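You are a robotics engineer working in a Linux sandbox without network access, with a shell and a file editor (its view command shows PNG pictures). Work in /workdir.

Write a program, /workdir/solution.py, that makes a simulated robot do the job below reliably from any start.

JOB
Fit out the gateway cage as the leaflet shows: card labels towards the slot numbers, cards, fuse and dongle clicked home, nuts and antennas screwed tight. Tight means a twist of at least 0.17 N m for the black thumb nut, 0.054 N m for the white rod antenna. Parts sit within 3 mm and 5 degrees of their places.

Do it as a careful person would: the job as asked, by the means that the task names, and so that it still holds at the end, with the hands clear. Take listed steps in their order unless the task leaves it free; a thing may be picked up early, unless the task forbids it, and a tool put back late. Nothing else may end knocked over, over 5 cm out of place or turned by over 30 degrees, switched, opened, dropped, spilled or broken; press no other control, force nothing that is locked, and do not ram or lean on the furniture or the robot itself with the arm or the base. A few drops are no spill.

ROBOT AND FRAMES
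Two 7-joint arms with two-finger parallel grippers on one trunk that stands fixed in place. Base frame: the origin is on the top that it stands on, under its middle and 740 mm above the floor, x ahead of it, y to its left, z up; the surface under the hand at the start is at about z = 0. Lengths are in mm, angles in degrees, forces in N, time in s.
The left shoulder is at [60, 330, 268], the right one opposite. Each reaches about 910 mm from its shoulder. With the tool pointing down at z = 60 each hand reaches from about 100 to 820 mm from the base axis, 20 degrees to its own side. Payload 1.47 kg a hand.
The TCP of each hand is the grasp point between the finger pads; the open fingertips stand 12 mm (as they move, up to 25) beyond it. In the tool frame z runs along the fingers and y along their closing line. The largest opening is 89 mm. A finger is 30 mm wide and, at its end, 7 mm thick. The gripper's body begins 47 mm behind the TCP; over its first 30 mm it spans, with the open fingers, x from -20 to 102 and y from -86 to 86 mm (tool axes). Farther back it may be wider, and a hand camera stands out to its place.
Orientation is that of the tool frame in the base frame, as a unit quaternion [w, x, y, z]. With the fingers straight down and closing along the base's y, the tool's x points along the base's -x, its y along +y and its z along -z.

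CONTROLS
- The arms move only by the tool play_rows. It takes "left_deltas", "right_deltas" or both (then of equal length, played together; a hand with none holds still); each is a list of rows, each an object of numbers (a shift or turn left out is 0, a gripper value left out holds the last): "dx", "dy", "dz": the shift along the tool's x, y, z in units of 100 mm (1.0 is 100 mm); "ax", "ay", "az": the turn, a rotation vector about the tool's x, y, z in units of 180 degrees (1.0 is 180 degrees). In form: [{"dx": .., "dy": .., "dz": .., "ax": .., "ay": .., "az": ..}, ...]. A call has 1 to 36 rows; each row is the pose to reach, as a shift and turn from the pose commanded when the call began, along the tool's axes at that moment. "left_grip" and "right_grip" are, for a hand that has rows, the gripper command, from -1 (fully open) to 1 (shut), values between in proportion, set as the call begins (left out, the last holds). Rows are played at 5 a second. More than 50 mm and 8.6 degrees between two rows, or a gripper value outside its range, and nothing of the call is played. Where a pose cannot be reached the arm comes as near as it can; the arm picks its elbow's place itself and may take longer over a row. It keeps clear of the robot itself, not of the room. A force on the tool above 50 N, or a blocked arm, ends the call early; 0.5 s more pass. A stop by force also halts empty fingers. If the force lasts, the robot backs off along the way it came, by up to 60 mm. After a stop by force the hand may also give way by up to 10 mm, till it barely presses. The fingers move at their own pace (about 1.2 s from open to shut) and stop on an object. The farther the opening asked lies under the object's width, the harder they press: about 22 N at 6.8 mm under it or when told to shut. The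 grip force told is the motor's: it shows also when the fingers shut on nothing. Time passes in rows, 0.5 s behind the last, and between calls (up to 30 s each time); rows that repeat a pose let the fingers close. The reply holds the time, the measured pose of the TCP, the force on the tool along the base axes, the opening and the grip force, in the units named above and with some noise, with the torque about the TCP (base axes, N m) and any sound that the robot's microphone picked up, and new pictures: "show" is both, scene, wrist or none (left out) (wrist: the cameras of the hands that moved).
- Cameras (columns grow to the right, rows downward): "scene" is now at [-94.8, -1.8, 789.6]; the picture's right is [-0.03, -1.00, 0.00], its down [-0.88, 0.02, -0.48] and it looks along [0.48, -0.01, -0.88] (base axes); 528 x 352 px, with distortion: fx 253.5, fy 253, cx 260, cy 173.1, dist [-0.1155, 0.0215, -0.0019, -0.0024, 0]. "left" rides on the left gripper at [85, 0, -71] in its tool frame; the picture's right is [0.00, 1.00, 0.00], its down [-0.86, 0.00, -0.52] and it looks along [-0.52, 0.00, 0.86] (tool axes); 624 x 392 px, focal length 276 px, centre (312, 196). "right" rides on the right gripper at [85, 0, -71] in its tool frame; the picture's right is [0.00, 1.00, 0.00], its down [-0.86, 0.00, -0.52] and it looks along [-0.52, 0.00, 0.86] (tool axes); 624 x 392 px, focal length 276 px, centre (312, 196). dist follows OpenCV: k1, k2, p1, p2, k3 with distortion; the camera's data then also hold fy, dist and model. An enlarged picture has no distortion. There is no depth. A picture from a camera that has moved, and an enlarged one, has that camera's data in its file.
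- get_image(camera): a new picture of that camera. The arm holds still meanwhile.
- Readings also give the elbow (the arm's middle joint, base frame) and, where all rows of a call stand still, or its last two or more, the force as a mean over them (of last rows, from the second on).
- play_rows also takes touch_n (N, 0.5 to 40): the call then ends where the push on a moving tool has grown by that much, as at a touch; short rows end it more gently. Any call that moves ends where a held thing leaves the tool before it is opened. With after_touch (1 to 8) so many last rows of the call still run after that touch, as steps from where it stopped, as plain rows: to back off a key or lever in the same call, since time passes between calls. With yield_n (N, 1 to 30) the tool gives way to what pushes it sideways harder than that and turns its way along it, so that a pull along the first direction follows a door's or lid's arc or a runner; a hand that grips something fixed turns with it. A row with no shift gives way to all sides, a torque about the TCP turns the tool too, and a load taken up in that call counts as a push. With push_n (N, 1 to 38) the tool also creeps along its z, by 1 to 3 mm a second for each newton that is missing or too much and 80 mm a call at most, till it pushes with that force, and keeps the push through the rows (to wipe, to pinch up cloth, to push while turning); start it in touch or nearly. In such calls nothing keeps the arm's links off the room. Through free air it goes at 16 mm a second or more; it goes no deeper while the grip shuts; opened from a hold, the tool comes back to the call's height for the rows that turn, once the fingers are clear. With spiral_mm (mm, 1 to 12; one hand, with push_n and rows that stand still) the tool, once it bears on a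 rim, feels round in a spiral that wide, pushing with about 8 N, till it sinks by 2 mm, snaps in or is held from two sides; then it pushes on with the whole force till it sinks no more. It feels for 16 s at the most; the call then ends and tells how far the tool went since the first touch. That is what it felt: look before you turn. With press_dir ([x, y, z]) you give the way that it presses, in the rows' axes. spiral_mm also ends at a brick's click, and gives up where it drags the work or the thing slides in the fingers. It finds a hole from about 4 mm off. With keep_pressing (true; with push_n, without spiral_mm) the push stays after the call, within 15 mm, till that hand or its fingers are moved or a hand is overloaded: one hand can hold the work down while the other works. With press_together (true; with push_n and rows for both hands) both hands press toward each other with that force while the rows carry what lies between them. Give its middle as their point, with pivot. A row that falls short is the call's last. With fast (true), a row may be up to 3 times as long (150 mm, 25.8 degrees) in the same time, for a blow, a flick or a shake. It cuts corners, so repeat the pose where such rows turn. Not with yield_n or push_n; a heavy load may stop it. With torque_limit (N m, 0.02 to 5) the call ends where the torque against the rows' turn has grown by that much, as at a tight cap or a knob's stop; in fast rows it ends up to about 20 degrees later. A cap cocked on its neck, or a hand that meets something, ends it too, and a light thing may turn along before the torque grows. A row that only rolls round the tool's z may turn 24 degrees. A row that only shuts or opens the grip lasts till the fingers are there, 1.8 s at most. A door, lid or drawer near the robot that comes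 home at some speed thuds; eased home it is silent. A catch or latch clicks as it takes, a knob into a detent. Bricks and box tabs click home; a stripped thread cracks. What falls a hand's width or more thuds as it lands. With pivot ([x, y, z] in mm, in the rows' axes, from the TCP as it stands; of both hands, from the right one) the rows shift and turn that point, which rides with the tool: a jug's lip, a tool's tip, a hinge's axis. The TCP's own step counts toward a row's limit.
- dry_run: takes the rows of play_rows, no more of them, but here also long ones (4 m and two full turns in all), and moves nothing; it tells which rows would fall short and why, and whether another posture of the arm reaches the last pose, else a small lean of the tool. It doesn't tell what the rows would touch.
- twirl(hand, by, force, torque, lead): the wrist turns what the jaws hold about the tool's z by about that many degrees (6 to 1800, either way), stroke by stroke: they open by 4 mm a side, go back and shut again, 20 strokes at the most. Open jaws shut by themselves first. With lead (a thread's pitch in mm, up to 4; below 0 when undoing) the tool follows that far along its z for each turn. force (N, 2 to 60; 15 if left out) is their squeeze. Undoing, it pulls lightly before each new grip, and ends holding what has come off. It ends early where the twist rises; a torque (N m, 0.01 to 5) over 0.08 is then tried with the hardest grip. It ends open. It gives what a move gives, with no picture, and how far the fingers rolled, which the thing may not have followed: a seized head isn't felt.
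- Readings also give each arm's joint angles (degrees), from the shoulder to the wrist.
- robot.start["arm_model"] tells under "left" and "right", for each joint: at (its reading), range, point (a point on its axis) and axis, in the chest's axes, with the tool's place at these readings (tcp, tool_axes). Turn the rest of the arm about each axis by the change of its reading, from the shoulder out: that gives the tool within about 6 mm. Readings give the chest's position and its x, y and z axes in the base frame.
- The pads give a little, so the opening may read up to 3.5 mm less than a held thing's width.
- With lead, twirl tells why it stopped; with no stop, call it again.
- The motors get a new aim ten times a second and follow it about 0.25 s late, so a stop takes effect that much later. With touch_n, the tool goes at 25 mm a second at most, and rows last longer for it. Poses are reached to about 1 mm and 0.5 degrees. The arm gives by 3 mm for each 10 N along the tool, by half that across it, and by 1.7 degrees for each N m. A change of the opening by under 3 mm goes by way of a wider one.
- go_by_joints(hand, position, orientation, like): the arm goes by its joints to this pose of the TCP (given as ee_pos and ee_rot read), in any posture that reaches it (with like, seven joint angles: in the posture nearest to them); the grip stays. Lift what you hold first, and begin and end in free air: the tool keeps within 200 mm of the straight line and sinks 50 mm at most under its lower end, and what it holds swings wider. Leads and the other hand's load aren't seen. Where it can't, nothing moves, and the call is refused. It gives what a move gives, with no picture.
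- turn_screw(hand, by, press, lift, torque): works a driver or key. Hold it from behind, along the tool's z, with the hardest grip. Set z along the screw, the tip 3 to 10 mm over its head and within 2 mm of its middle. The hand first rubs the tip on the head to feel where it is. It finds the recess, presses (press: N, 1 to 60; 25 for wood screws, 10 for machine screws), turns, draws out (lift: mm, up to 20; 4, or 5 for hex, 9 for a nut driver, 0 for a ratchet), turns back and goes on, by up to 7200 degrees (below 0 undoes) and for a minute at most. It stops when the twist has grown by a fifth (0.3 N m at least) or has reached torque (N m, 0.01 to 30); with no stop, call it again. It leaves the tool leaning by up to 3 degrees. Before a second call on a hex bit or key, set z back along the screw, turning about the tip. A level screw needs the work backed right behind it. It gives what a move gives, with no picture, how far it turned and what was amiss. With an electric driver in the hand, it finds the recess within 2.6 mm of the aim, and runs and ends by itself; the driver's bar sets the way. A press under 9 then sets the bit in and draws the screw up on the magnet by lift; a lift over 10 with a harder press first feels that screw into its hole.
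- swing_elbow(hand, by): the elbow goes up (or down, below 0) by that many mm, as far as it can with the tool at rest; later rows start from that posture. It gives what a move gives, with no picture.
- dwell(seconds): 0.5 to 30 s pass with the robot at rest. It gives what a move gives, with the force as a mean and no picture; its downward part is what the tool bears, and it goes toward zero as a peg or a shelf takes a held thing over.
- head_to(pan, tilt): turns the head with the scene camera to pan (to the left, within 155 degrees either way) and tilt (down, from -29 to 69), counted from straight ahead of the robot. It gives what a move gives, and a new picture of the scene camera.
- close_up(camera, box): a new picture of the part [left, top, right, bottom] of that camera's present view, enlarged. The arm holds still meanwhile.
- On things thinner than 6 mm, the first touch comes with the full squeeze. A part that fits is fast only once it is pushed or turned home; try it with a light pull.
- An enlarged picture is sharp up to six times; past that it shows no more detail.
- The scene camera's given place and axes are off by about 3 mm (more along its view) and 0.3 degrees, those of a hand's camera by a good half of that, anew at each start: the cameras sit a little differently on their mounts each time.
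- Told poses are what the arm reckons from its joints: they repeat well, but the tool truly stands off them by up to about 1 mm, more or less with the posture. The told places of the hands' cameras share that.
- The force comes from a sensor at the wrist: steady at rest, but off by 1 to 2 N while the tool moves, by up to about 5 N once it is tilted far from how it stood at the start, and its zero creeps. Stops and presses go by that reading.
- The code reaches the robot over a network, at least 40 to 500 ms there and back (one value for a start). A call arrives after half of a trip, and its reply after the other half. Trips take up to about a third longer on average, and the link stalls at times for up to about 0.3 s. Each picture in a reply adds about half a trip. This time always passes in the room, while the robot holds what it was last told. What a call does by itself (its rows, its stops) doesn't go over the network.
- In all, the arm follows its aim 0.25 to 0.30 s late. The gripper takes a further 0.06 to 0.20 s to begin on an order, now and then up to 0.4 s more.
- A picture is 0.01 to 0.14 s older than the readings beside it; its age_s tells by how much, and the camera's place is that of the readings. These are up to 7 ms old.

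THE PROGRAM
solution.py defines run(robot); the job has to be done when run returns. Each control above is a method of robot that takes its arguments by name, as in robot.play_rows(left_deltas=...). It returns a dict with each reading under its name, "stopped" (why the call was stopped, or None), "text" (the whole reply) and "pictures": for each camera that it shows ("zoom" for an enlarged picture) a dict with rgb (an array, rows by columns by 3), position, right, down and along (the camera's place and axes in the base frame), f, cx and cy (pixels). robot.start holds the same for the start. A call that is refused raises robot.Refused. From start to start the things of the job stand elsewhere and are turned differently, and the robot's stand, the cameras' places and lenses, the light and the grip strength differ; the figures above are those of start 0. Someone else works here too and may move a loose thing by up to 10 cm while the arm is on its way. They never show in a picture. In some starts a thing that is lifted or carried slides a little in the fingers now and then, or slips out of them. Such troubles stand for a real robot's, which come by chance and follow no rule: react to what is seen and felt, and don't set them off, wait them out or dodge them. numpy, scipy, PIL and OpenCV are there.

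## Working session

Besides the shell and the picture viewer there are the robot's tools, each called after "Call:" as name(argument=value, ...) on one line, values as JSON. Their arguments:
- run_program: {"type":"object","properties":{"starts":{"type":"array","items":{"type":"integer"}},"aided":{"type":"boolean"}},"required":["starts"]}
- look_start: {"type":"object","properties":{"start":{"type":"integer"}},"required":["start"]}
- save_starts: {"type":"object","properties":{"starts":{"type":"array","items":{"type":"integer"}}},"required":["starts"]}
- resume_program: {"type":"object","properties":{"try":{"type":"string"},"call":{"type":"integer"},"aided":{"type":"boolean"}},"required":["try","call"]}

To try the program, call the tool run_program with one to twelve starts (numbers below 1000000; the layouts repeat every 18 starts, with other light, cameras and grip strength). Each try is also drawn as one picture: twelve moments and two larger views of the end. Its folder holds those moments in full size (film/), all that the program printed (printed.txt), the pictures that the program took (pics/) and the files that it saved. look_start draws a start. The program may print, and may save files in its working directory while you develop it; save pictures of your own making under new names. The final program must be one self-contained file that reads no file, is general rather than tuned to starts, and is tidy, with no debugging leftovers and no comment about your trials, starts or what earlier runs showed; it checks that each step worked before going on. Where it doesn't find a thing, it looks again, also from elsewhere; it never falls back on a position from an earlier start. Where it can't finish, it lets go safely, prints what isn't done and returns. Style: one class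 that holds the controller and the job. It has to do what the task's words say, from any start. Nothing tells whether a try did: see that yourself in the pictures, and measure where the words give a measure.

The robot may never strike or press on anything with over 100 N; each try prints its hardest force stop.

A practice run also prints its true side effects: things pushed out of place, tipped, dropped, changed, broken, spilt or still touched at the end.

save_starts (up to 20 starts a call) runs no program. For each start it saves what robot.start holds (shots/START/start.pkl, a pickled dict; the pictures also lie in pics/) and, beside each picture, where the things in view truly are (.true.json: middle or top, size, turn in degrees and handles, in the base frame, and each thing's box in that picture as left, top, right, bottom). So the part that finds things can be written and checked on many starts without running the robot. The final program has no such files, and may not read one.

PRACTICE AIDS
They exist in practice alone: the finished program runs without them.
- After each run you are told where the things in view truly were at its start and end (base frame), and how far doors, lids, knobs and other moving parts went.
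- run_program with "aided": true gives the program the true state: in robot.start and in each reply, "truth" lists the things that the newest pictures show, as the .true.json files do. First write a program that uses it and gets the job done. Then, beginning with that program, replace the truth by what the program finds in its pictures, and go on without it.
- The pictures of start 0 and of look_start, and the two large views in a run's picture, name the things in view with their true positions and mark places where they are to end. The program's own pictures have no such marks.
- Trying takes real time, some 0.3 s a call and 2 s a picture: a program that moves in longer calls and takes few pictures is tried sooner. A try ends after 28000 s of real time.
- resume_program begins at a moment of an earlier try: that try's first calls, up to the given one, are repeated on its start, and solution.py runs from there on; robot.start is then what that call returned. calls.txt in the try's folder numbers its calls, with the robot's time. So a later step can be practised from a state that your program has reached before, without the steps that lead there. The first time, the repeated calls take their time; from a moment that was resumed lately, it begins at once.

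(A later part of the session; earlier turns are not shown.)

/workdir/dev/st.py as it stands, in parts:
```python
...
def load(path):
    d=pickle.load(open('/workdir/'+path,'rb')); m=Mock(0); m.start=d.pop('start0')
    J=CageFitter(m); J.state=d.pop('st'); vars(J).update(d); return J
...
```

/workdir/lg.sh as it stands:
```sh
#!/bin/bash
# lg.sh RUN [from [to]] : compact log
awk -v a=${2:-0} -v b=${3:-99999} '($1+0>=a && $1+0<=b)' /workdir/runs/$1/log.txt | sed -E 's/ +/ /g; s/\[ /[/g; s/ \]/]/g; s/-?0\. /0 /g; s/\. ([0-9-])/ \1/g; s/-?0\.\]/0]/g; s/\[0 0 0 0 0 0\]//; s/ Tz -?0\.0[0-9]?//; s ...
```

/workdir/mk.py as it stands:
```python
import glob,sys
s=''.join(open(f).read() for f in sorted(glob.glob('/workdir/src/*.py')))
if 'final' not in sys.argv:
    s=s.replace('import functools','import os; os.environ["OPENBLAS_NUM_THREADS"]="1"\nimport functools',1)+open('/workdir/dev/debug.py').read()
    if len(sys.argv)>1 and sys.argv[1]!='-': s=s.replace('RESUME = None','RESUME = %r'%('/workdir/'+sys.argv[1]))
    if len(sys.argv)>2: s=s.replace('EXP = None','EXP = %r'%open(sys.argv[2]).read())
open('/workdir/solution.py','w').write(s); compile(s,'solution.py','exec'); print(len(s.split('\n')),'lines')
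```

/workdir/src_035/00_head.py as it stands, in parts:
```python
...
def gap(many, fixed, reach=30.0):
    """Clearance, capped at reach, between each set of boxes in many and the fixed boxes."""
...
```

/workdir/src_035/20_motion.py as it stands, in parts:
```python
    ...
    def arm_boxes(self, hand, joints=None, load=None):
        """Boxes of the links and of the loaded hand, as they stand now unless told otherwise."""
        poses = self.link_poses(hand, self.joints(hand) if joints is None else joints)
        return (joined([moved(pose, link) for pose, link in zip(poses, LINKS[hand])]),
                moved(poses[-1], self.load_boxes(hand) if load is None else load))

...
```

```bash
cd /workdir && grep -l "leant" runs/0[23]*/log.txt; grep -h "leant" runs/0[23]*/log.txt | cut -c1-220 | head -20; head -14 runs/035_start78/log.txt | cut -c1-200; sed -n 60,72p runs/035_start78/calls.txt | cut -c1-400
```

```text
runs/035_start78/log.txt
65 85  . go_b l [ 24. -30.  -4.  77. -22. 102. -46.] {} @ [358.7 335.7 676.3] F [1.2 0.  0.5] w 0.0 22.5 Tz 0.05 | stopped (left hand): the arm was blocked ['the left forearm leant on something, up to 37 N', 'stops so fa
69 94  . play l [0. 0. 0. 0. 0. 0.] {'left_grip': 1.0} @ [358.6 335.3 676.3] F [ 1.4 -0.1  0.3] w 0.0 22.7 Tz 0.05 |  ['the left forearm leant on something, up to 8 N', 'stops so far: 1']
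70 96  . play r [0. 0. 0. 0. 0. 0.] {'right_grip': 1.0} @ [ 262.7 -424.   664.6] F [ 0.4 -0.3  0. ] w 0.0 18.4 Tz 0.03 |  ['the left forearm leant on something, up to 8 N', 'stops so far: 1']
71 98  . go_b l [  8. -32.   0.  72.  -0. 115. -46.] {} @ [281.5 299.4 664.9] F [1.  0.3 0.2] w 0.0 22.7 Tz -0.02 |  ['the left forearm leant on something, up to 11 N', 'stops so far: 1']
128 167  . go_b l [ 24. -30.  -4.  79. -25.  98. -31.] {} @ [374.  339.5 681.2] F [ 1.4 -0.1  0.4] w 0.0 23.1 Tz 0.07 | stopped (left hand): the arm was blocked ['the left forearm leant on something, up to 33 N', 'stops 
134 178  . go_b l [  9. -32.  -0.  73.  -0. 114. -31.] {} @ [281.8 298.9 664.5] F [0.9 0.3 0.6] w 0.0 22.1 Tz -0.02 |  ['the left forearm leant on something, up to 9 N', 'stops so far: 2']
4 10  . play l [0. 0. 0. 0. 0. 0.] {'left_grip': 1.0} @ [319.1  30.  371.6] F [-0.1  0.  -0.1] w 0.0 22.8 Tz 0.01 |  
5 12  . play r [0. 0. 0. 0. 0. 0.] {'right_grip': 1.0} @ [ 354.2 -297.6  365.5] F [ 0.1 -0.1  0. ] w 0.0 18.2 Tz 0.01 |  
6 15  . go_b l [ 17. -20. -13. 106. -24.  87. -88.] {} @ [459.7 411.4 438. ] F [ 0.3 -0.2  0. ] w 0.0 22.2 Tz 0.02 |  
7 16  . go_b l [  9. -32.  -0.  72.  -0. 115. -60.] {} @ [281.1 298.2 665.3] F [1.1 0.3 0.3] w 0.0 22.7 Tz -0.01 |  
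8 20  . go_b r [-44.  15.  -1.  99.  15.  55. -53.] {} @ [ 505.5 -726.6  247.3] F [0.1 0.  0. ] w 0.0 18.2 Tz 0.01 |  
10 22  . go_b r [-51.  -1.  -6. 118.  17.  54. -66.] {} @ [ 371.3 -725.9  247.2] F [-0.1 -0.1  0.3] w 0.0 18.0 Tz 0.02 |  
12 24  . go_b r [-69. -22.   1. 140.  15.  49. -46.] {} @ [ 242.8 -695.2  246.9] F [ 0.  -0.2 -0.1] w 0.0 18.3 Tz 0.01 |  
14 26  . go_b r [-88. -27.  -3. 143.  16.  57. -68.] {} @ [ 106.8 -695.7  247.4] F [ 0.  -0.1  0.3] w 0.0 17.7 Tz 0.02 |  
16 28  . go_b r [-109.  -21.   -4.  136.   18.   63.  -90.] {} @ [ -29.2 -695.6  247.2] F [ 0.3 -0.2  0.2] w 0.0 18.3 Tz 0.0 |  
18 30  . go_b r [-124.  -39.   -3.  147.   12.   83. -128.] {} @ [ -38.3 -551.3  247.4] F [ 0.2 -0.3  0.4] w 0.0 17.9 Tz 0.03 |  
20 32  . go_b r [ -96.  -33.   -1.  146.   22.   85. -132.] {} @ [ 122.5 -572.1  237.3] F [0.2 0.1 0.3] w 0.0 18.4 Tz 0.0 |  
22 35  . go_b r [ -60.  -18.   -2.  132.   14.   76. -127.] {} @ [ 263.7 -603.5  247.1] F [ 0.4 -0.2  0.2] w 0.0 17.8 Tz 0.03 |  
24 37  . go_b r [ -52.   -3.    5.  118.   17.   72. -114.] {} @ [ 400.2 -603.7  247.3] F [0.4 0.1 0.1] w 0.0 17.9 Tz 0.02 |  
26 39  . go_b r [ -36.   16.   -0.   94.   18.   73. -103.] {} @ [ 535.4 -603.9  246.4] F [ 0.6 -0.2  0. ] w 0.0 18.3 Tz 0.04 |  
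60 78.8 s go_by_joints
61 79.0 s get_image
62 80.4 s go_by_joints
63 80.6 s get_image
64 83.2 s go_by_joints
65 85.0 s go_by_joints
66 87.1 s head_to
67 88.9 s head_to
68 90.7 s head_to
69 93.5 s play_rows
70 95.5 s play_rows
71 97.7 s go_by_joints
72 99.8 s go_by_joints
```

```bash
cd /workdir && cat src/20_motion.py src/30_looking.py
```

```text
    # ------------------------------------------------------------ controller

    def call(self, control, **arguments):
        """Calls a control, keeps its readings and notices when a held thing clicks or is gone."""
        reply = getattr(self.robot, control)(**arguments)
        self.state = {**self.state, **reply}
        for hand, held in self.held.items():
            if held and "snap" in str(reply.get("heard")):
                held.thing.clicked = True
            if held and self.opening(hand) < EMPTY:
                self.held[hand], thing = None, held.thing
                fall = shift(z=-np.arange(0, 400, 2)) @ self.tool(hand) @ held.mount
                thing.pose = fall[np.argmax(gap(moved(fall, thing.shape.opaque), self.surroundings(thing)) < -1)]
                raise RuntimeError(f"the {thing.name} slipped out of the fingers")
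        return reply

    def tool(self, hand):
        w, x, y, z = self.state[hand + "_ee_rot"]
        pose = shift(*self.state[hand + "_ee_pos"])
        pose[:3, :3] = Rotation.from_quat([x, y, z, w]).as_matrix()
        return pose

    def joints(self, hand):
        return np.array(self.state[hand + "_joint angles"], float)

    def opening(self, hand):
        return float(np.clip(self.state[hand + "_gripper_width"], 0, WIDE_OPEN))

    def force(self, hand):
        return np.array(self.state[hand + "_wrist_force"], float)

    def play(self, hand, steps, opening=None, **options):
        """Plays steps (shift, rotation vector in radians) from the commanded pose."""
        scale = [100, 100, 100, np.pi, np.pi, np.pi]
        options[hand + "_deltas"] = [dict(zip(("dx", "dy", "dz", "ax", "ay", "az"), step.tolist()))
                                     for step in np.asarray(steps) / scale]
        if opening is not None:
            options[hand + "_grip"] = float(np.clip(1 - 2 * opening / WIDE_OPEN, -1, 1))
        return self.call("play_rows", **options)

    def glide(self, hand, goal, pace=35.0, rest=0, **options):
        """Moves the tool in a straight line, pace mm a row, then stands still for rest rows."""
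        step = untwist(inv(self.tool(hand)) @ goal)
        count = max(1, np.ceil(norm(step[:3]) / pace), np.ceil(np.degrees(norm(step[3:])) / 7))
        count = int(min(count, 36 - rest))
        shares = np.minimum(np.arange(1, count + rest + 1) / count, 1)
        return self.play(hand, shares[:, None] * step, **options)

    def settle(self, hand, goal):
        """Takes out what is left of the way to a pose in free air."""
        for _ in range(2):
            if max(apart(self.tool(hand), goal)) > 0.6:
                self.glide(hand, self.tool(hand) @ twist(0.7 * untwist(inv(self.tool(hand)) @ goal)), rest=1, touch_n=6)

    def insist(self, reply):
        if reply["stopped"]:
            raise RuntimeError(f"a move was stopped: {reply['stopped']}")

    def grip(self, hand, opening):
        return self.play(hand, np.zeros((2, 6)), opening)

    # ------------------------------------------------------------ arm postures and paths

    def link_poses(self, hand, joints):
        """Poses of the seven links and of the tool."""
        arm = self.arms[hand]
        pose, poses = shift(*arm.shoulder), []
        for i, axis in enumerate(JOINT_AXES):
            pose = pose @ shift(*JOINT_OFFSETS[i]) @ turn(axis, arm.signs[i] * joints[..., i])
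            poses.append(pose)
        return poses + [pose @ FLANGE_TO_TCP]

    def postures(self, hand, goals):
        """Joint angles and their strain for tool poses, for several elbow places and both ways of the wrist."""
        arm = self.arms[hand]
        swivel = np.radians([0, *np.outer([15, 35, 60, 90, 20, 30, 42, 55, 70, 85], SIDES).flat])
        flip = np.repeat([1, -1], [9, 12])
        flange = (goals @ inv(FLANGE_TO_TCP))[..., None, :3, :]
        upper, fore, (out, _, up) = JOINT_OFFSETS[2] + JOINT_OFFSETS[3], JOINT_OFFSETS[4], JOINT_OFFSETS[6]
        straight = np.arctan2(upper[X], upper[Z]) - np.arctan2(fore[X], fore[Z])
        hub = flange[..., 3] - up * flange[..., Z] - arm.shoulder + np.zeros((len(swivel), 3))
        wrist = hub
        for _ in range(12):
            bend = (dot(wrist, wrist) - upper @ upper - fore @ fore) / (2 * norm(upper) * norm(fore))
            q4 = np.arccos(np.clip(bend, -1, 1)) + straight
            ahead = upper[X] + fore[X] * np.cos(q4) + fore[Z] * np.sin(q4)
            above = upper[Z] - fore[X] * np.sin(q4) + fore[Z] * np.cos(q4)
            level = wrist[..., X] ** 2 + wrist[..., Y] ** 2 - (ahead * np.sin(swivel)) ** 2
            radius = np.sqrt(np.maximum(level, 0))
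            q1 = np.arctan2(wrist[..., Y], wrist[..., X]) - np.arctan2(ahead * np.sin(swivel), radius)
            q2 = np.arctan2(radius, wrist[..., Z]) - np.arctan2(ahead * np.cos(swivel), above)
            rows = [flange[..., i, :3] for i in (X, Y, Z)]
            for axis, angle in zip(JOINT_AXES, (q1, q2, swivel, q4)):
                i, j, cos, sin = (axis + 1) % 3, (axis + 2) % 3, np.cos(angle)[..., None], np.sin(angle)[..., None]
                rows[i], rows[j] = cos * rows[i] + sin * rows[j], cos * rows[j] - sin * rows[i]
            q7 = np.arctan2(flip * rows[Z][..., Y], -flip * rows[Z][..., X])
            offset = np.cos(q7)[..., None] * flange[..., X] - np.sin(q7)[..., None] * flange[..., Y]
            miss = hub - out * offset - wrist
            wrist = wrist + 0.8 * miss
        q5 = np.arctan2(flip * rows[Y][..., Z], flip * rows[X][..., Z])
        q6 = flip * np.arccos(np.clip(rows[Z][..., Z], -1, 1))
        joints = np.degrees(np.stack(np.broadcast_arrays(q1, q2, swivel, q4, q5, q6, q7), -1)) * arm.signs
        joints = (joints + 180) % 360 - 180
        spare = np.minimum(joints - arm.limits[:, 0], arm.limits[:, 1] - joints).min(-1)
        strain = (20 * swivel ** 2 + 0.02 * np.maximum(35 - spare, 0) ** 2 + 2 * q5 ** 2
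                  + 0.03 * np.maximum(joints[..., 3] - 140, 0) ** 2
                  + 150 * np.maximum(0.6 - abs(np.sin(q6)), 0) ** 2)
        usable = ((norm(miss) < 1) & (level > 60 ** 2) & (spare > 7) & (abs(np.sin(q6)) > 0.25)
                  & (abs(joints[..., 0]) < 150) & (joints[..., 3] > 40))
        return joints, np.where(usable, strain, np.inf)

    def load_boxes(self, hand):
        """The hand with what it holds, in the tool's frame."""
        held = self.held[hand]
        own = hand_boxes(self.opening(hand))
        return joined([own, moved(held.mount, held.thing.shape.solid)]) if held else own

    def arm_boxes(self, hand, joints=None, load=None):
        """Boxes of the links and of the loaded hand, as they stand now unless told otherwise."""
        poses = self.link_poses(hand, self.joints(hand) if joints is None else joints)
        return (joined([moved(pose, link) for pose, link in zip(poses, LINKS[hand])]),
                moved(poses[-1], self.load_boxes(hand) if load is None else load))

    def surroundings(self, *without, part="solid"):
        """Boxes of the room, the robot's stand and every known thing that no hand holds."""
        skipped = list(without) + [held.thing for held in self.held.values() if held]
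        return joined([self.room] + [moved(thing.pose, getattr(thing.shape, part)) for thing in self.things
                                     if thing.pose is not None and not any(thing is s for s in skipped)])

    def leeway(self, hand, joints, load, obstacles):
        """Room to spare for the links and for the loaded hand in each posture."""
        links, tool = self.arm_boxes(hand, joints, load)
        for_links = np.minimum(gap(links[:, 2:], obstacles), gap(links[:, 7:], links[:, :3]) + 10) - 12
        return for_links, np.minimum(gap(tool, obstacles), gap(tool, links[:, :7]) - 5)

    def airspace(self, hand, other_joints=None):
        """What an arm keeps clear of on its way: the room, the other arm and all that may stand on the table."""
        return joined([self.surroundings(), CLUTTER, *self.arm_boxes(OTHER[hand], other_joints)])

    def options(self, hand, chains, penalty=0.0, load=None, obstacles=None, most=1500):
        """Yields, best first, the chains of tool poses that the arm can follow in one posture.

        The hand has to be in free air at a chain's first pose, the links at all of them.
        Unless obstacles are given, the other arm is taken to be parked.
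        """
        load = self.load_boxes(hand) if load is None else load
        obstacles = self.airspace(hand, PARKED[OTHER[hand]]) if obstacles is None else obstacles
        joints, strain = self.postures(hand, chains)
        for k in range(1, chains.shape[1]):
            steps = sum(abs(joints[:, k - 1, :, None, i] - joints[:, k, None, :, i]) for i in (0, 2, 4, 6))
            rows, nearest = np.arange(len(chains))[:, None], (steps + strain[:, k, None]).argmin(-1)
            joints[:, k], strain[:, k] = joints[rows, k, nearest], strain[rows, k, nearest]
        way = abs(joints[:, 0] - self.joints(hand)).max(-1)
        cost = strain.max(1) + 0.04 * way + np.reshape(penalty, (-1, 1))
        cost[(abs(np.diff(joints, axis=1)) > 70).any((1, 3))] = np.inf
        order = np.argsort(cost, axis=None)[:min(np.isfinite(cost).sum(), most)]
        for first in range(0, len(order), 30):
            chain, branch = np.unravel_index(order[first:first + 30], cost.shape)
            tried = joints[chain, :, branch]
            for_links, for_hand = (room.reshape(tried.shape[:2]) for room in
                                   self.leeway(hand, tried.reshape(-1, 7), load, obstacles))
            for k in np.flatnonzero((for_links.min(1) > 0) & (for_hand[:, 0] > 5)):
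                yield Record(hand=hand, index=chain[k], poses=chains[chain[k]], joints=tried[k],
                             cost=cost[chain[k], branch[k]])

    def route(self, hand, goal):
        """Postures on a free way to the goal posture, each reached by plain joint motion, or None."""
        start, load, obstacles = self.joints(hand), self.load_boxes(hand), self.airspace(hand)
        ends = np.array([start, goal])
        ends_links, ends_hand = self.leeway(hand, ends, load, obstacles)

        def free(a, b):
            joints = np.linspace(a, b, int(abs(a - b).max() / 3) + 3)
            path = self.link_poses(hand, joints)[-1][:, :3, 3]
            if (norm(path - np.linspace(path[0], path[-1], len(path))).max() > 180
                    or path[:, Z].min() < min(path[0, Z], path[-1, Z]) - 40):
                return False
            for_links, for_hand = self.leeway(hand, joints, load, obstacles)
            from_ends = abs(joints[:, None] - ends).max(-1)
            return ((for_links > np.minimum((ends_links - 4 + 0.1 * from_ends).min(1), 0)).all()
                    and (for_hand > np.minimum((np.minimum(ends_hand - 3, 6) + 0.3 * from_ends).min(1), 20)).all())

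        if free(start, goal):
            return [goal]
        lifted, strain = self.postures(hand, shift(z=np.array([50, 110, 180]))[:, None] @ self.link_poses(hand, ends)[-1])
        nearest = np.argmin(abs(lifted - ends[:, None]).sum(-1) + strain, -1)
        lifted = np.take_along_axis(lifted, nearest[..., None, None], 2).reshape(-1, 7)
        line = np.linspace(start, goal, 5)
        raised = np.vstack([line + share * (PARKED[hand] - line) * [0, 1, 1, 1, 1, 1, 0] for share in (0.15, 0.35, 0.7)])
        blends = self.random.dirichlet([1, 1, 0.8], 40) @ np.array([start, goal, PARKED[hand]])
        blends[10:] += self.random.normal(0, 15, (30, 7))
        limits = self.arms[hand].limits + [6, -6]
        nodes = np.vstack([ends, np.clip(np.vstack([lifted, raised, PARKED[hand], blends]), *limits.T)])
        usable = np.minimum(*self.leeway(hand, nodes, load, obstacles)) > 2
        nodes = nodes[usable | (np.arange(len(nodes)) < 2)]
        lengths, checked = norm(nodes[:, None] - nodes) + 40, set()
        for _ in range(500):
            before = dijkstra(lengths, indices=0, return_predecessors=True)[1]
            if before[1] < 0:
                break
            path = [1]
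            while path[0]:
                path.insert(0, before[path[0]])
            for leg in zip(path, path[1:]):
                if leg not in checked and not free(*nodes[list(leg)]):
                    lengths[leg] = lengths[leg[::-1]] = np.inf
                    break
                checked.add(leg)
            else:
                return list(nodes[path[1:]])
        return None

    def swing(self, hand, goal, splits=5):
        """Turns the joints evenly into a posture, by halves where that is refused; tells whether they got there."""
        pose = self.link_poses(hand, goal)[-1]
        x, y, z, w = Rotation.from_matrix(pose[:3, :3]).as_quat().tolist()
        try:
            self.insist(self.call("go_by_joints", hand=hand, position=pose[:3, 3].tolist(),
                                  orientation=[w, x, y, z], like=goal.tolist()))
        except self.robot.Refused:
            return splits > 0 and all(self.swing(hand, half, splits - 1) for half in ((self.joints(hand) + goal) / 2, goal))
        return True

    def travel(self, hand, goal):
        """Brings the arm into a posture through free air; tells whether there was a way."""
        route = self.route(hand, goal)
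        return route is not None and all(self.swing(hand, joints) for joints in route)

    def take_up(self, options):
        """Travels to the start of the best of the options that there is a way to, and gives it, or None."""
        for option in itertools.islice(options, 0, 40, 8):
            if self.travel(option.hand, option.joints[0]):
                return option
        return None

    def park(self, hand):
        """Takes an arm out of the way, the other one first if that blocks it."""
        def retire(arm):
            self.rise(arm)
            return self.travel(arm, np.append(PARKED[arm][:6], np.clip(self.joints(arm)[6], -60, 60)))

        parked = abs(self.joints(hand) - PARKED[hand])[:6].max() < 8
        if not (parked or retire(hand) or retire(OTHER[hand]) and retire(hand)):
            raise RuntimeError(f"the {hand} arm can't get out of the way")

    def rise(self, hand):
        """Lifts the hand and its load straight up, over all that stands on the table."""
        missing = CRUISE - lowest_point(moved(self.tool(hand), self.load_boxes(hand)))
        if missing > 12:
            self.insist(self.glide(hand, shift(z=missing) @ self.tool(hand), pace=15))

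    # ------------------------------------------------------------ looking

    def size_up_room(self):
        """Finds the table's edges, which have walls and a shelf beside them, and the leaflet."""
        pictures = [straightened(self.call("head_to", pan=pan, tilt=58)["pictures"]["scene"]) for pan in (40, 0, -40)]
        self.table = low, high = table_corners(pictures)
        self.room = joined([boxes((-900, 1200, -1500, 1500, -50, 0), (high[X], 1200, -1500, 1500, 0, 1500),
                                  (-900, 1200, high[Y] - 5, 1500, 0, 1500), (low[X] + 200, 1200, -1500, low[Y] - 35, 0, 1500)),
                            grown(moved(leaflet_pose(pictures, low, high), LEAFLET.solid), 8),
                            grown(joined([MAST] + [moved(shift(*arm.shoulder), COLUMN) for arm in self.arms.values()]), 3)])

    def snap(self, hand, points=None, margin=10.0):
        """A picture from a hand's camera, enlarged round the points if there are any."""
        if points is None:
            picture = self.call("get_image", camera=hand)["pictures"][hand]
        else:
            self.call("dwell", seconds=0.5)
            whole = self.robot.start["pictures"][hand]
            size = np.array(whole["rgb"].shape[1::-1])
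            local = placed(inv(self.tool(hand) @ HAND_CAMERA), points)
            scale = whole["f"] / np.maximum(local[:, Z:], 30)
            uv = [whole["cx"], whole["cy"]] + scale * local[:, :2]
            low, high = np.clip((uv - margin * scale).min(0), 0, size), np.clip((uv + margin * scale).max(0), 0, size)
            half = size / 2 * np.clip(((high - low) / size).max(), 0.2, 0.98)
            middle = np.clip((low + high) / 2, half, size - half)
            box = np.round([middle - half, middle + half]).astype(int).ravel().tolist()
            picture = self.call("close_up", camera=hand, box=box)["pictures"]["zoom"]
        blockers = joined([moved(self.tool(hand), grown(finger_boxes(self.opening(hand)), 0.7)),
                           *self.arm_boxes(OTHER[hand])])
        return Record(hand=hand, picture=picture, blockers=blockers)

    def view_of(self, shot):
        arm = self.arms[shot.hand]
        if arm.gains is None:
            arm.gains = white_balance([shot.picture, self.robot.start["pictures"][shot.hand]])
        return make_view(shot.picture, camera_pose(shot.picture) @ arm.camera_error, arm.gains, shot.blockers)

    def view_thing(self, hand, thing, margin=10.0, any_colour=False):
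        """An enlarged view of a thing; close to the hand its edges may count whatever shade and sheen make of them."""
        view = self.view_of(self.snap(hand, placed(thing.pose, thing.shape.edges.point), margin))
        view.edge_colours |= any_colour * (2 ** len(COLOURS) - 1)
        return view

    def aim_camera(self, target, eyes, penalty, worst=150.0):
        """Brings a camera to the best of the eye points, facing the target; gives its hand, or None."""
        cameras = shift(*eyes.T)
        cameras[:, :3, :3] = Rotation.from_rotvec(np.pi * unit(unit(target - eyes) + [1e-6, 0, 1])).as_matrix()
        rolls = np.array([turn(Z, roll) @ turn(X, -pitch) for roll in range(0, 360, 30) for pitch in (3, 14)])
        chains = (cameras[:, None] @ rolls @ inv(HAND_CAMERA)).reshape(-1, 1, 4, 4)
        for hand in HANDS[::1 if target[Y] > 0 else -1]:
            options = self.options(hand, chains, np.repeat(penalty, len(rolls)))
            options = list(itertools.islice(itertools.takewhile(lambda option: option.cost < worst, options), 17))
            if options:
                self.park(OTHER[hand])
                if self.take_up(options):
                    return hand
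        return None

    def survey(self, low, high):
        """Pictures from above of a part of the table."""
        xs, ys = (np.linspace(low[k], high[k], int((high[k] - low[k]) / 175) + 2) for k in (X, Y))
        offsets = np.array([(x, y, 340) for x in (-170, -85, 0, 85) for y in (-100, 0, 100)], float)
        shots = []
        for row, y in enumerate(ys):
            for x in xs[::1 if row % 2 else -1]:
                target = np.array([x, y, 0])
                hand = self.aim_camera(target, target + offsets, 0.25 * norm(offsets[:, :2]), 75)
                if hand:
                    shots.append(self.snap(hand))
        return shots

    def close_views(self, thing, count):
        """Enlarged views of a thing from directions that differ and show much of it."""
        middle, views = middle_of(thing), []
        tilt, heading, distance = (values.ravel() for values in np.meshgrid(
            (10, 24, 36), range(0, 360, 30), np.array([245, 295]) + max(thing.shape.radius - 80, 0)))
        directions = (turn(Z, heading) @ turn(Y, tilt))[:, :3, Z]
        eyes = middle + distance[:, None] * directions
        points = placed(thing.pose, self.random.permutation(thing.shape.edges.point)[:80])
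        others = self.surroundings(thing, part="opaque")
        penalty = np.array([70 * hidden(eye, points, others).mean() for eye in eyes]) + 15 * (tilt < 20) + 0.1 * distance - 24
        penalty += self.random.uniform(0, 12, len(eyes))
        for _ in range(count):
            hand = self.aim_camera(middle, eyes, penalty)
            if hand:
                views.append(self.view_thing(hand, thing, 14))
                penalty += 120 * np.maximum(directions @ unit(views[-1].eye - middle) - 0.7, 0)
        return views

    def right_way_round(self, thing, pose, proof, others):
        """The pose of a card or a tray, or its half turn, by all that was seen of it so far."""
        if thing.kind.endswith(("card", "tray")):
            thing.facing += np.subtract(*[telltales(thing, turned, proof, others) for turned in pose @ turn(Z, [0, 180])])
            pose, thing.facing = pose @ turn(Z, 180 * (thing.facing < 0)), min(abs(thing.facing), 20)
        return pose

    def judge(self, thing, views, slack, scales):
        """Fits a thing to views from where it is thought to be; a small one that fits badly may have tumbled."""
        shape, others = thing.shape, self.surroundings(thing, part="opaque")
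        proof = evidence(shape, views, middle_of(thing), shape.radius + 12)
        best = fit(shape, thing.pose, proof, others, slack, scales, 1500)
        if thing.kind in SMALL and scales[0] > 2 and best.score < 0.7:
            tumbles = twist(np.pad(Rotation.random(60, self.random).as_rotvec(), ((0, 0), (3, 0))))
            best = max([best] + [fit(shape, pose, proof, others, (8, 8, 8, 20, 20, 20), scales, 400)
                                 for pose in best.pose @ shift(*shape.centre) @ tumbles @ shift(*-shape.centre)],
                       key=lambda result: merit(shape, result, views, others) + 0.05 * (result is best))
        best.merit = merit(shape, best, views, others)
        best.pose = self.right_way_round(thing, best.pose, proof, others)
        return best

    def inspect(self, thing):
        """Looks closely where a thing is thought to be; corrects its pose and gives the views, if it is there."""
        views = self.close_views(thing, 2)
        result = self.judge(thing, views, loose_slack(thing.kind), (5, 2.5, 1.2, 0.6, 0.3))
        if result.merit < (FAIR_IF_SMALL if thing.kind in SMALL else FAIR) or foot(thing.shape, result.pose) < -5:
            return None
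        thing.pose = result.pose
        return views

    def pick_out(self, thing, volume, views):
        """Settles on the likeliest place of a thing in a survey, after a closer look where that is in doubt."""
        others, refuted = self.surroundings(thing), []
        twins = [placed(self.seat_of(twin) if twin.fitted else twin.pose, twin.shape.centre[None])[0] for twin in self.things
                 if twin.kind == thing.kind and twin is not thing and (twin.fitted or twin.pose is not None)]

        def apart_from(places):
            return all(norm(middle_of(thing) - place) > 8 for place in places)

        for candidate in candidates(thing, volume, views, others):
            thing.pose, thing.facing = candidate.pose, 0.0
            if candidate.merit > 0.15 and len(refuted) < 4 and apart_from(refuted + twins):
                refuted.append(middle_of(thing))
                if thing.kind in LEVEL:
                    thing.pose = levelled(self.judge(thing, views, loose_slack(thing.kind), (2, 1)).pose)
                if thing.kind in LEVEL or candidate.merit > SURE or self.inspect(thing) and apart_from(twins):
                    return True
        thing.pose = None
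        return False

    def volume_of(self, views, low, high):
        return look_volume(views, *np.clip([low, high], *self.table + [[15], [-15]]), self.surroundings(part="opaque"))

    def find_cage(self, views):
        known = self.cage.pose
        if not self.pick_out(self.cage, self.volume_of(views, *self.table), views):
            self.cage.pose = known
            raise RuntimeError("the cage isn't to be seen")
        self.cage_moved = False

    def find_all(self, shots):
        """Finds anew, in a survey of the whole table, all things that show."""
        views = [self.view_of(shot) for shot in shots]
        loose = self.trays + sorted((thing for thing in self.steps if not thing.fitted),
                                    key=lambda thing: PLAINEST_FIRST.index(thing.kind))
        known = [thing.pose for thing in loose]
        for thing in loose:
            thing.pose = None
        self.find_cage(views)
        for _, group in itertools.groupby(zip(loose, known), lambda pair: pair[0].kind in SMALL):
            volume = self.volume_of(views, *self.table)
            for thing, pose in group:
                thing.pose = pose
                self.pick_out(thing, volume, views)

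    def calibrate(self, hand):
        """Finds how a camera sits on its hand, from views of the cage as the wrist rolls."""
        over = shift(*self.cage.pose[:2, 3], 215) @ turn(Z, np.arange(0, 360, 30)) @ turn(X, 180)
        chains = np.vstack([shift(x, 0, z) @ over for x in (0, -40, 40) for z in (0, 40)])[:, None]
        sweep = boxes((-115, 115, -115, 115, -130, -60), (-60, 60, -60, 60, -60, 25))
        self.park(OTHER[hand])
        for option in itertools.islice(self.options(hand, chains, np.repeat([0, 5, 5, 10, 5, 10], 12), sweep), 1):
            views = [self.view_thing(hand, self.cage) for roll in (-150, -90, -30, 30, 90, 150)
                     if self.travel(hand, np.append(option.joints[0][:6], roll))]
            self.arms[hand].camera_error, self.cage.pose = mount_error(
                CAGE, levelled(self.cage.pose), evidence(CAGE, views), boxes(), (5, 5, 0.5, 0.1, 0.1, 3))

    def take_stock(self):
        """Surveys the table, calibrates the cameras and finds all things that show."""
        self.size_up_room()
        for hand in HANDS:
            self.grip(hand, 0)
        shots = self.survey(*self.table + [[130, 170], [-130, -170]])
        for hand, arm in self.arms.items():
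            arm.gains = white_balance([shot.picture for shot in shots if shot.hand == hand] + [self.robot.start["pictures"][hand]])
        self.find_cage([self.view_of(shot) for shot in shots])
        for hand in HANDS:
            self.calibrate(hand)
        self.find_all(shots)

    def search_table(self):
        self.find_all(self.survey(*self.table + [[110], [-110]] + self.random.uniform(-30, 30, (2, 2))))

    def search_around(self, thing):
        """Searches the part of the table where a thing last was; tells whether it is there."""
        centre, thing.pose = middle_of(thing)[:2], None
        shots = self.survey(*np.clip([centre - 110, centre + 110], *self.table + [[110], [-110]]))
        views = [self.view_of(shot) for shot in shots]
        return self.pick_out(thing, self.volume_of(views, centre - 240, centre + 240), views)

    def locate(self, thing):
        """Close views of a thing: where it was, else around there, else anywhere on the table."""
        for last in (False, True):
            for twin in self.steps:
                if thing.pose is None and twin.kind == thing.kind:
                    thing.pose, twin.pose = twin.pose, None
            views = thing.pose is not None and (self.inspect(thing) or self.search_around(thing) and self.inspect(thing))
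            if views:
                return views
            if not last:
                self.search_table()
        raise RuntimeError(f"the {thing.name} isn't to be seen")
```

View /workdir/runs/035_start78/film.png

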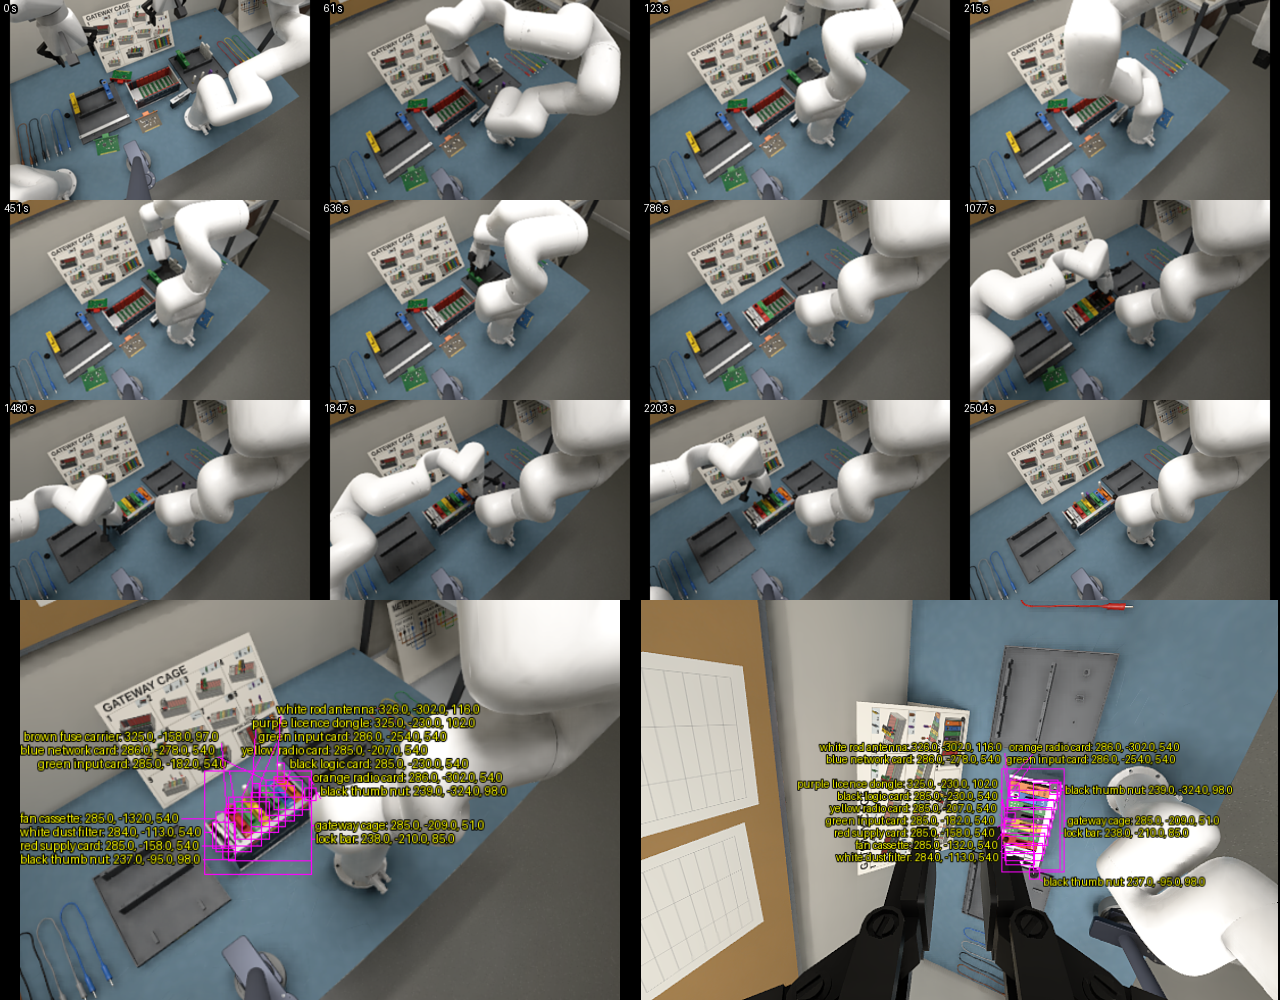

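```bash
cd /workdir && cat py.sh; cat dev/st.py; ls runs/035_start78/*.pkl | head -3; ls runs/035_start78/pics | head -8
```

```text
#!/bin/bash
PYTHONPATH=$PYTHONPATH:/workdir/dev:/workdir OPENBLAS_NUM_THREADS=1 python "$@"
import sys,pickle,time
sys.path.insert(0,'/workdir'); sys.path.insert(0,'/workdir/dev')
from mock2 import *
def load(path):
    d=pickle.load(open('/workdir/'+path,'rb')); m=Mock(0); m.start=d.pop('start0')
    J=CageFitter(m); J.state=d.pop('st'); vars(J).update(d); return J
def show(J):
    for t in J.things: print(t.name, None if t.pose is None else (middle_of(t).round(), round(t.pose[2,2],2), round(np.degrees(np.arctan2(t.pose[1,1],t.pose[0,1]))-90)), 'F' if t.fitted else '')
runs/035_start78/state0299.pkl
runs/035_start78/state0343.pkl
runs/035_start78/state0384.pkl
000_left.json
000_left.png
000_right.json
000_right.png
000_scene.json
000_scene.png
001_scene.json
001_scene.png
```

```bash
cd /workdir && python mk.py >/dev/null && cat > /tmp/a.py <<'E'
from st import *
import glob
np.set_printoptions(precision=1,suppress=True,linewidth=200)
J=load('runs/035_start78/state0299.pkl')
print(J.table)
for q in ([24,-30,-4,77,-22,102,-46],[24,-30,-4,79,-25,98,-31],[8,-32,0,72,0,115,0]):
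    L,T=J.arm_boxes('left',np.array(q,float))
    hi=L[:,:,3]+np.einsum('bij,bj->bi',abs(L[:,:,:3]),L[:,:,4]); lo=2*L[:,:,3]-hi
    print(np.hstack([lo,hi])[3:9])
    print([round(gap(L[None,2:],J.room[k:k+1],200)[0]) for k in range(len(J.room))])
for f in sorted(glob.glob('/workdir/runs/0[23][24589]_start*/')):
    p=sorted(glob.glob(f+'state*.pkl'))
    if p:
        d=pickle.load(open(p[0],'rb'))
        n=int(f.split('start')[1].strip('/'))
        if d.get('table') is not None: print(f[14:], n%18, np.ravel(d['table']))
E
./py.sh /tmp/a.py; W=200 ./lg.sh 035_start78 186 215 | cut -c1-160
```

```text
[[-108. -896.]
 [ 696.  492.]]
[[-159.5  280.3  431.2   59.   458.3  615.6]
 [-141.9  303.9  480.8   74.8  507.   663.6]
 [ -81.6  298.7  599.9   99.8  487.6  742.9]
 [ -15.9  287.3  676.   123.7  412.5  795.3]
 [  40.6  255.9  716.   224.8  430.5  916.2]
 [  95.   230.7  766.8  282.9  373.4  946.1]]
[200, 200, -20, 200, 200, 200, 200, 200, 200, 169, 200, 200, 200, 200, 200]
[[-159.5  280.3  431.2   59.   458.3  615.6]
 [-140.4  303.7  480.9   75.   506.6  664.4]
 [ -77.3  297.1  598.8  103.6  486.1  741.7]
 [  -9.5  284.9  672.8  129.5  410.1  792.2]
 [  49.3  249.9  709.6  231.9  429.3  912.3]
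 [ 105.1  224.2  757.6  290.   371.6  942.9]]
[200, 200, -20, 200, 200, 200, 200, 200, 200, 169, 200, 200, 200, 200, 200]
[[-169.   265.2  427.4   36.3  408.5  610.2]
 [-160.8  287.9  480.9   36.9  461.3  654.5]
 [-109.2  286.3  603.1   48.   454.   740.2]
 [ -49.8  284.   684.2   78.   389.3  798.9]
 [  -5.1  269.4  737.6  180.1  423.6  915.7]
 [  47.2  251.5  798.8  238.8  375.5  946.3]]
[200, 200, 26, 200, 200, 200, 200, 200, 200, 172, 200, 200, 200, 200, 200]
022_start0/ 0 [ -48. -756.  740.  628.]
022_start9/ 9 [ -52. -852.  740.  540.]
024_start0/ 0 [ -48. -756.  740.  628.]
025_start0/ 0 [ -48. -756.  740.  628.]
028_start0/ 0 [ -48. -756.  740.  628.]
029_start18/ 0 [ -52. -768.  748.  632.]
029_start22/ 4 [ -56. -852.  736.  532.]
029_start23/ 5 [ -48. -852.  740.  532.]
029_start25/ 7 [ -56. -652.  740.  736.]
029_start27/ 9 [ -48. -856.  740.  528.]
029_start29/ 11 [ -96. -708.  704.  692.]
029_start34/ 16 [ -52. -848.  740.  536.]
029_start35/ 17 [ -52. -860.  756.  544.]
032_start37/ 1 [ -48. -852.  740.  532.]
032_start38/ 2 [ -52. -856.  748.  540.]
032_start39/ 3 [ -56. -844.  732.  536.]
032_start42/ 6 [-100. -908.  692.  480.]
032_start44/ 8 [ -48. -752.  736.  632.]
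032_start45/ 9 [ -48. -852.  740.  532.]
032_start47/ 11 [-104. -700.  696.  692.]
032_start49/ 13 [ -48. -460.  748.  948.]
032_start50/ 14 [ -52. -760.  744.  636.]
032_start51/ 15 [ -56. -548.  744.  848.]
034_start54/ 0 [ -48. -752.  740.  632.]
034_start58/ 4 [ -56. -864.  744.  540.]
034_start59/ 5 [ -48. -848.  744.  536.]
034_start61/ 7 [ -56. -660.  732.  728.]
034_start63/ 9 [ -48. -864.  752.  540.]
034_start64/ 10 [ -48. -764.  748.  636.]
034_start65/ 11 [-104. -696.  696.  692.]
034_start66/ 12 [ -48. -764.  752.  636.]
034_start70/ 16 [ -48. -868.  756.  540.]
034_start71/ 17 [ -56. -860.  748.  544.]
035_start72/ 0 [ -52. -760.  740.  628.]
035_start73/ 1 [ -48. -844.  740.  540.]
035_start74/ 2 [ -52. -860.  744.  540.]
035_start75/ 3 [ -48. -864.  748.  536.]
035_start78/ 6 [-108. -896.  696.  492.]
035_start80/ 8 [ -52. -756.  748.  644.]
035_start81/ 9 [ -52. -872.  748.  532.]
035_start85/ 13 [ -44. -468.  748.  936.]
035_start90/ 0 [ -52. -764.  744.  640.]
035_start99/ 9 [ -56. -852.  744.  540.]
187 239 . go_b r [53 -18 0 132 14 77 -131.]  @ [217.9 -27.2 246.6] F [0.2 -0.7 -0.4] w 0.0 18.1 | [stops so far: 2]
189 240 . go_b r [56 -18 0 136 26 82 -132.]  @ [143.4 -27.5 235.3] F [0.6 -0.8 -0.5] w 0.0 18.1 | [stops so far: 2]
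191 243 . go_b r [-23 -32 -1 72 -1 115 -59.]  @ [262.4 -424.4 665.5] F [0.1 -0.7 0.3] w 0.0 18.1 | [stops so far: 2]
192 243 REFUSED go_by_joints [19 -22 11 94 -60 43 -7.] it found no way there; nothing moved
193 246 . go_b l [12 -27 6 83 -29 79 -19.]  @ [435.9 304.1 716.4] F [1.5 0 0.7] w 0.0 22.9 | [stops so far: 2]
194 246 REFUSED go_by_joints [19 -22 11 94 -60 43 -7.] it found no way there; nothing moved
195 247 . go_b l [15 -25 9 88 -44 61 -14.]  @ [487 251.2 748.2] F [2.5 -0.1 0.1] w 0.0 22.9 Tz 0.15 | [stops so far: 2]
196 249 . go_b l [17 -22 12 94 -59 43 -7.]  @ [510 152.7 759.7] F [2.9 0.1 0.2] w 0.0 22.4 | [stops so far: 2]
197 251 . go_b l [13 -12 2 115 -119 -42 22.]  @ [444.1 27.8 428.8] F [0.8 1.3 0] w 0.0 22.8 Tz -0.17 | [stops so far: 2]
198 253 . go_b l [33 -7 33 132 -160 -78 26.]  @ [58 126.9 237.3] F [-0.6 -0.4 -0.5] w 0.0 22.9 | [stops so far: 2]
200 255 . go_b l [-4 -28 28 121 -138 -70 49.]  @ [239.6 50.1 368.] F [-0.2 0.7 -0.1] w 0.0 22.6 | [stops so far: 2]
201 258 . go_b l [1 -35 19 137 -44 30 -39.]  @ [511.8 209.6 443.5] F [2.2 0.1 0.3] w 0.0 23.0 | [stops so far: 2]
202 261 . go_b l [11 -50 14 151 23 90 -134.]  @ [210.3 177.4 246.5] F [-1.1 0.2 -0.2] w 0.0 22.3 | [stops so far: 2]
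204 264 . go_b l [18 -20 0 133 13 79 -135.]  @ [345.3 177.3 247.2] F [-1 0.1 -0.2] w 0.0 22.4 | [stops so far: 2]
206 265 . go_b l [13 -6 -3 120 17 72 -116.]  @ [460.2 200.1 246.8] F [-0.6 0.3 -0.1] w 0.0 22.7 | [stops so far: 2]
208 267 . go_b l [11 7 -4 107 19 65 -91.]  @ [565.3 207.9 247.] F [-0.3 0.5 0.1] w 0.0 23.1 | [stops so far: 2]
210 269 . go_b l [-6 -14 0 138 29 36 -57.]  @ [529.2 343 237.6] F [0.6 0.8 0.3] w 0.0 22.7 | [stops so far: 2]
212 274 . go_b l [16 -15 4 129 -16 72 115.]  @ [429.7 261.6 247.3] F [-0.1 -0.3 0] w 0.0 22.9 | [stops so far: 2]
214 276 . go_b l [4 -30 15 140 -4 82 137.]  @ [324.6 270.2 246.9] F [-0.7 -0.4 -0.1] w 0.0 22.4 | [stops so far: 2]
```

```bash
cd /workdir && python -c "
import cv2,numpy as np
a=[cv2.imread('runs/035_start78/pics/%03d_scene.png'%k) for k in (1,2)]
cv2.imwrite('v/a.png',cv2.resize(np.hstack(a),None,fx=1.4,fy=1.4))"
```

```text
(no output)
```

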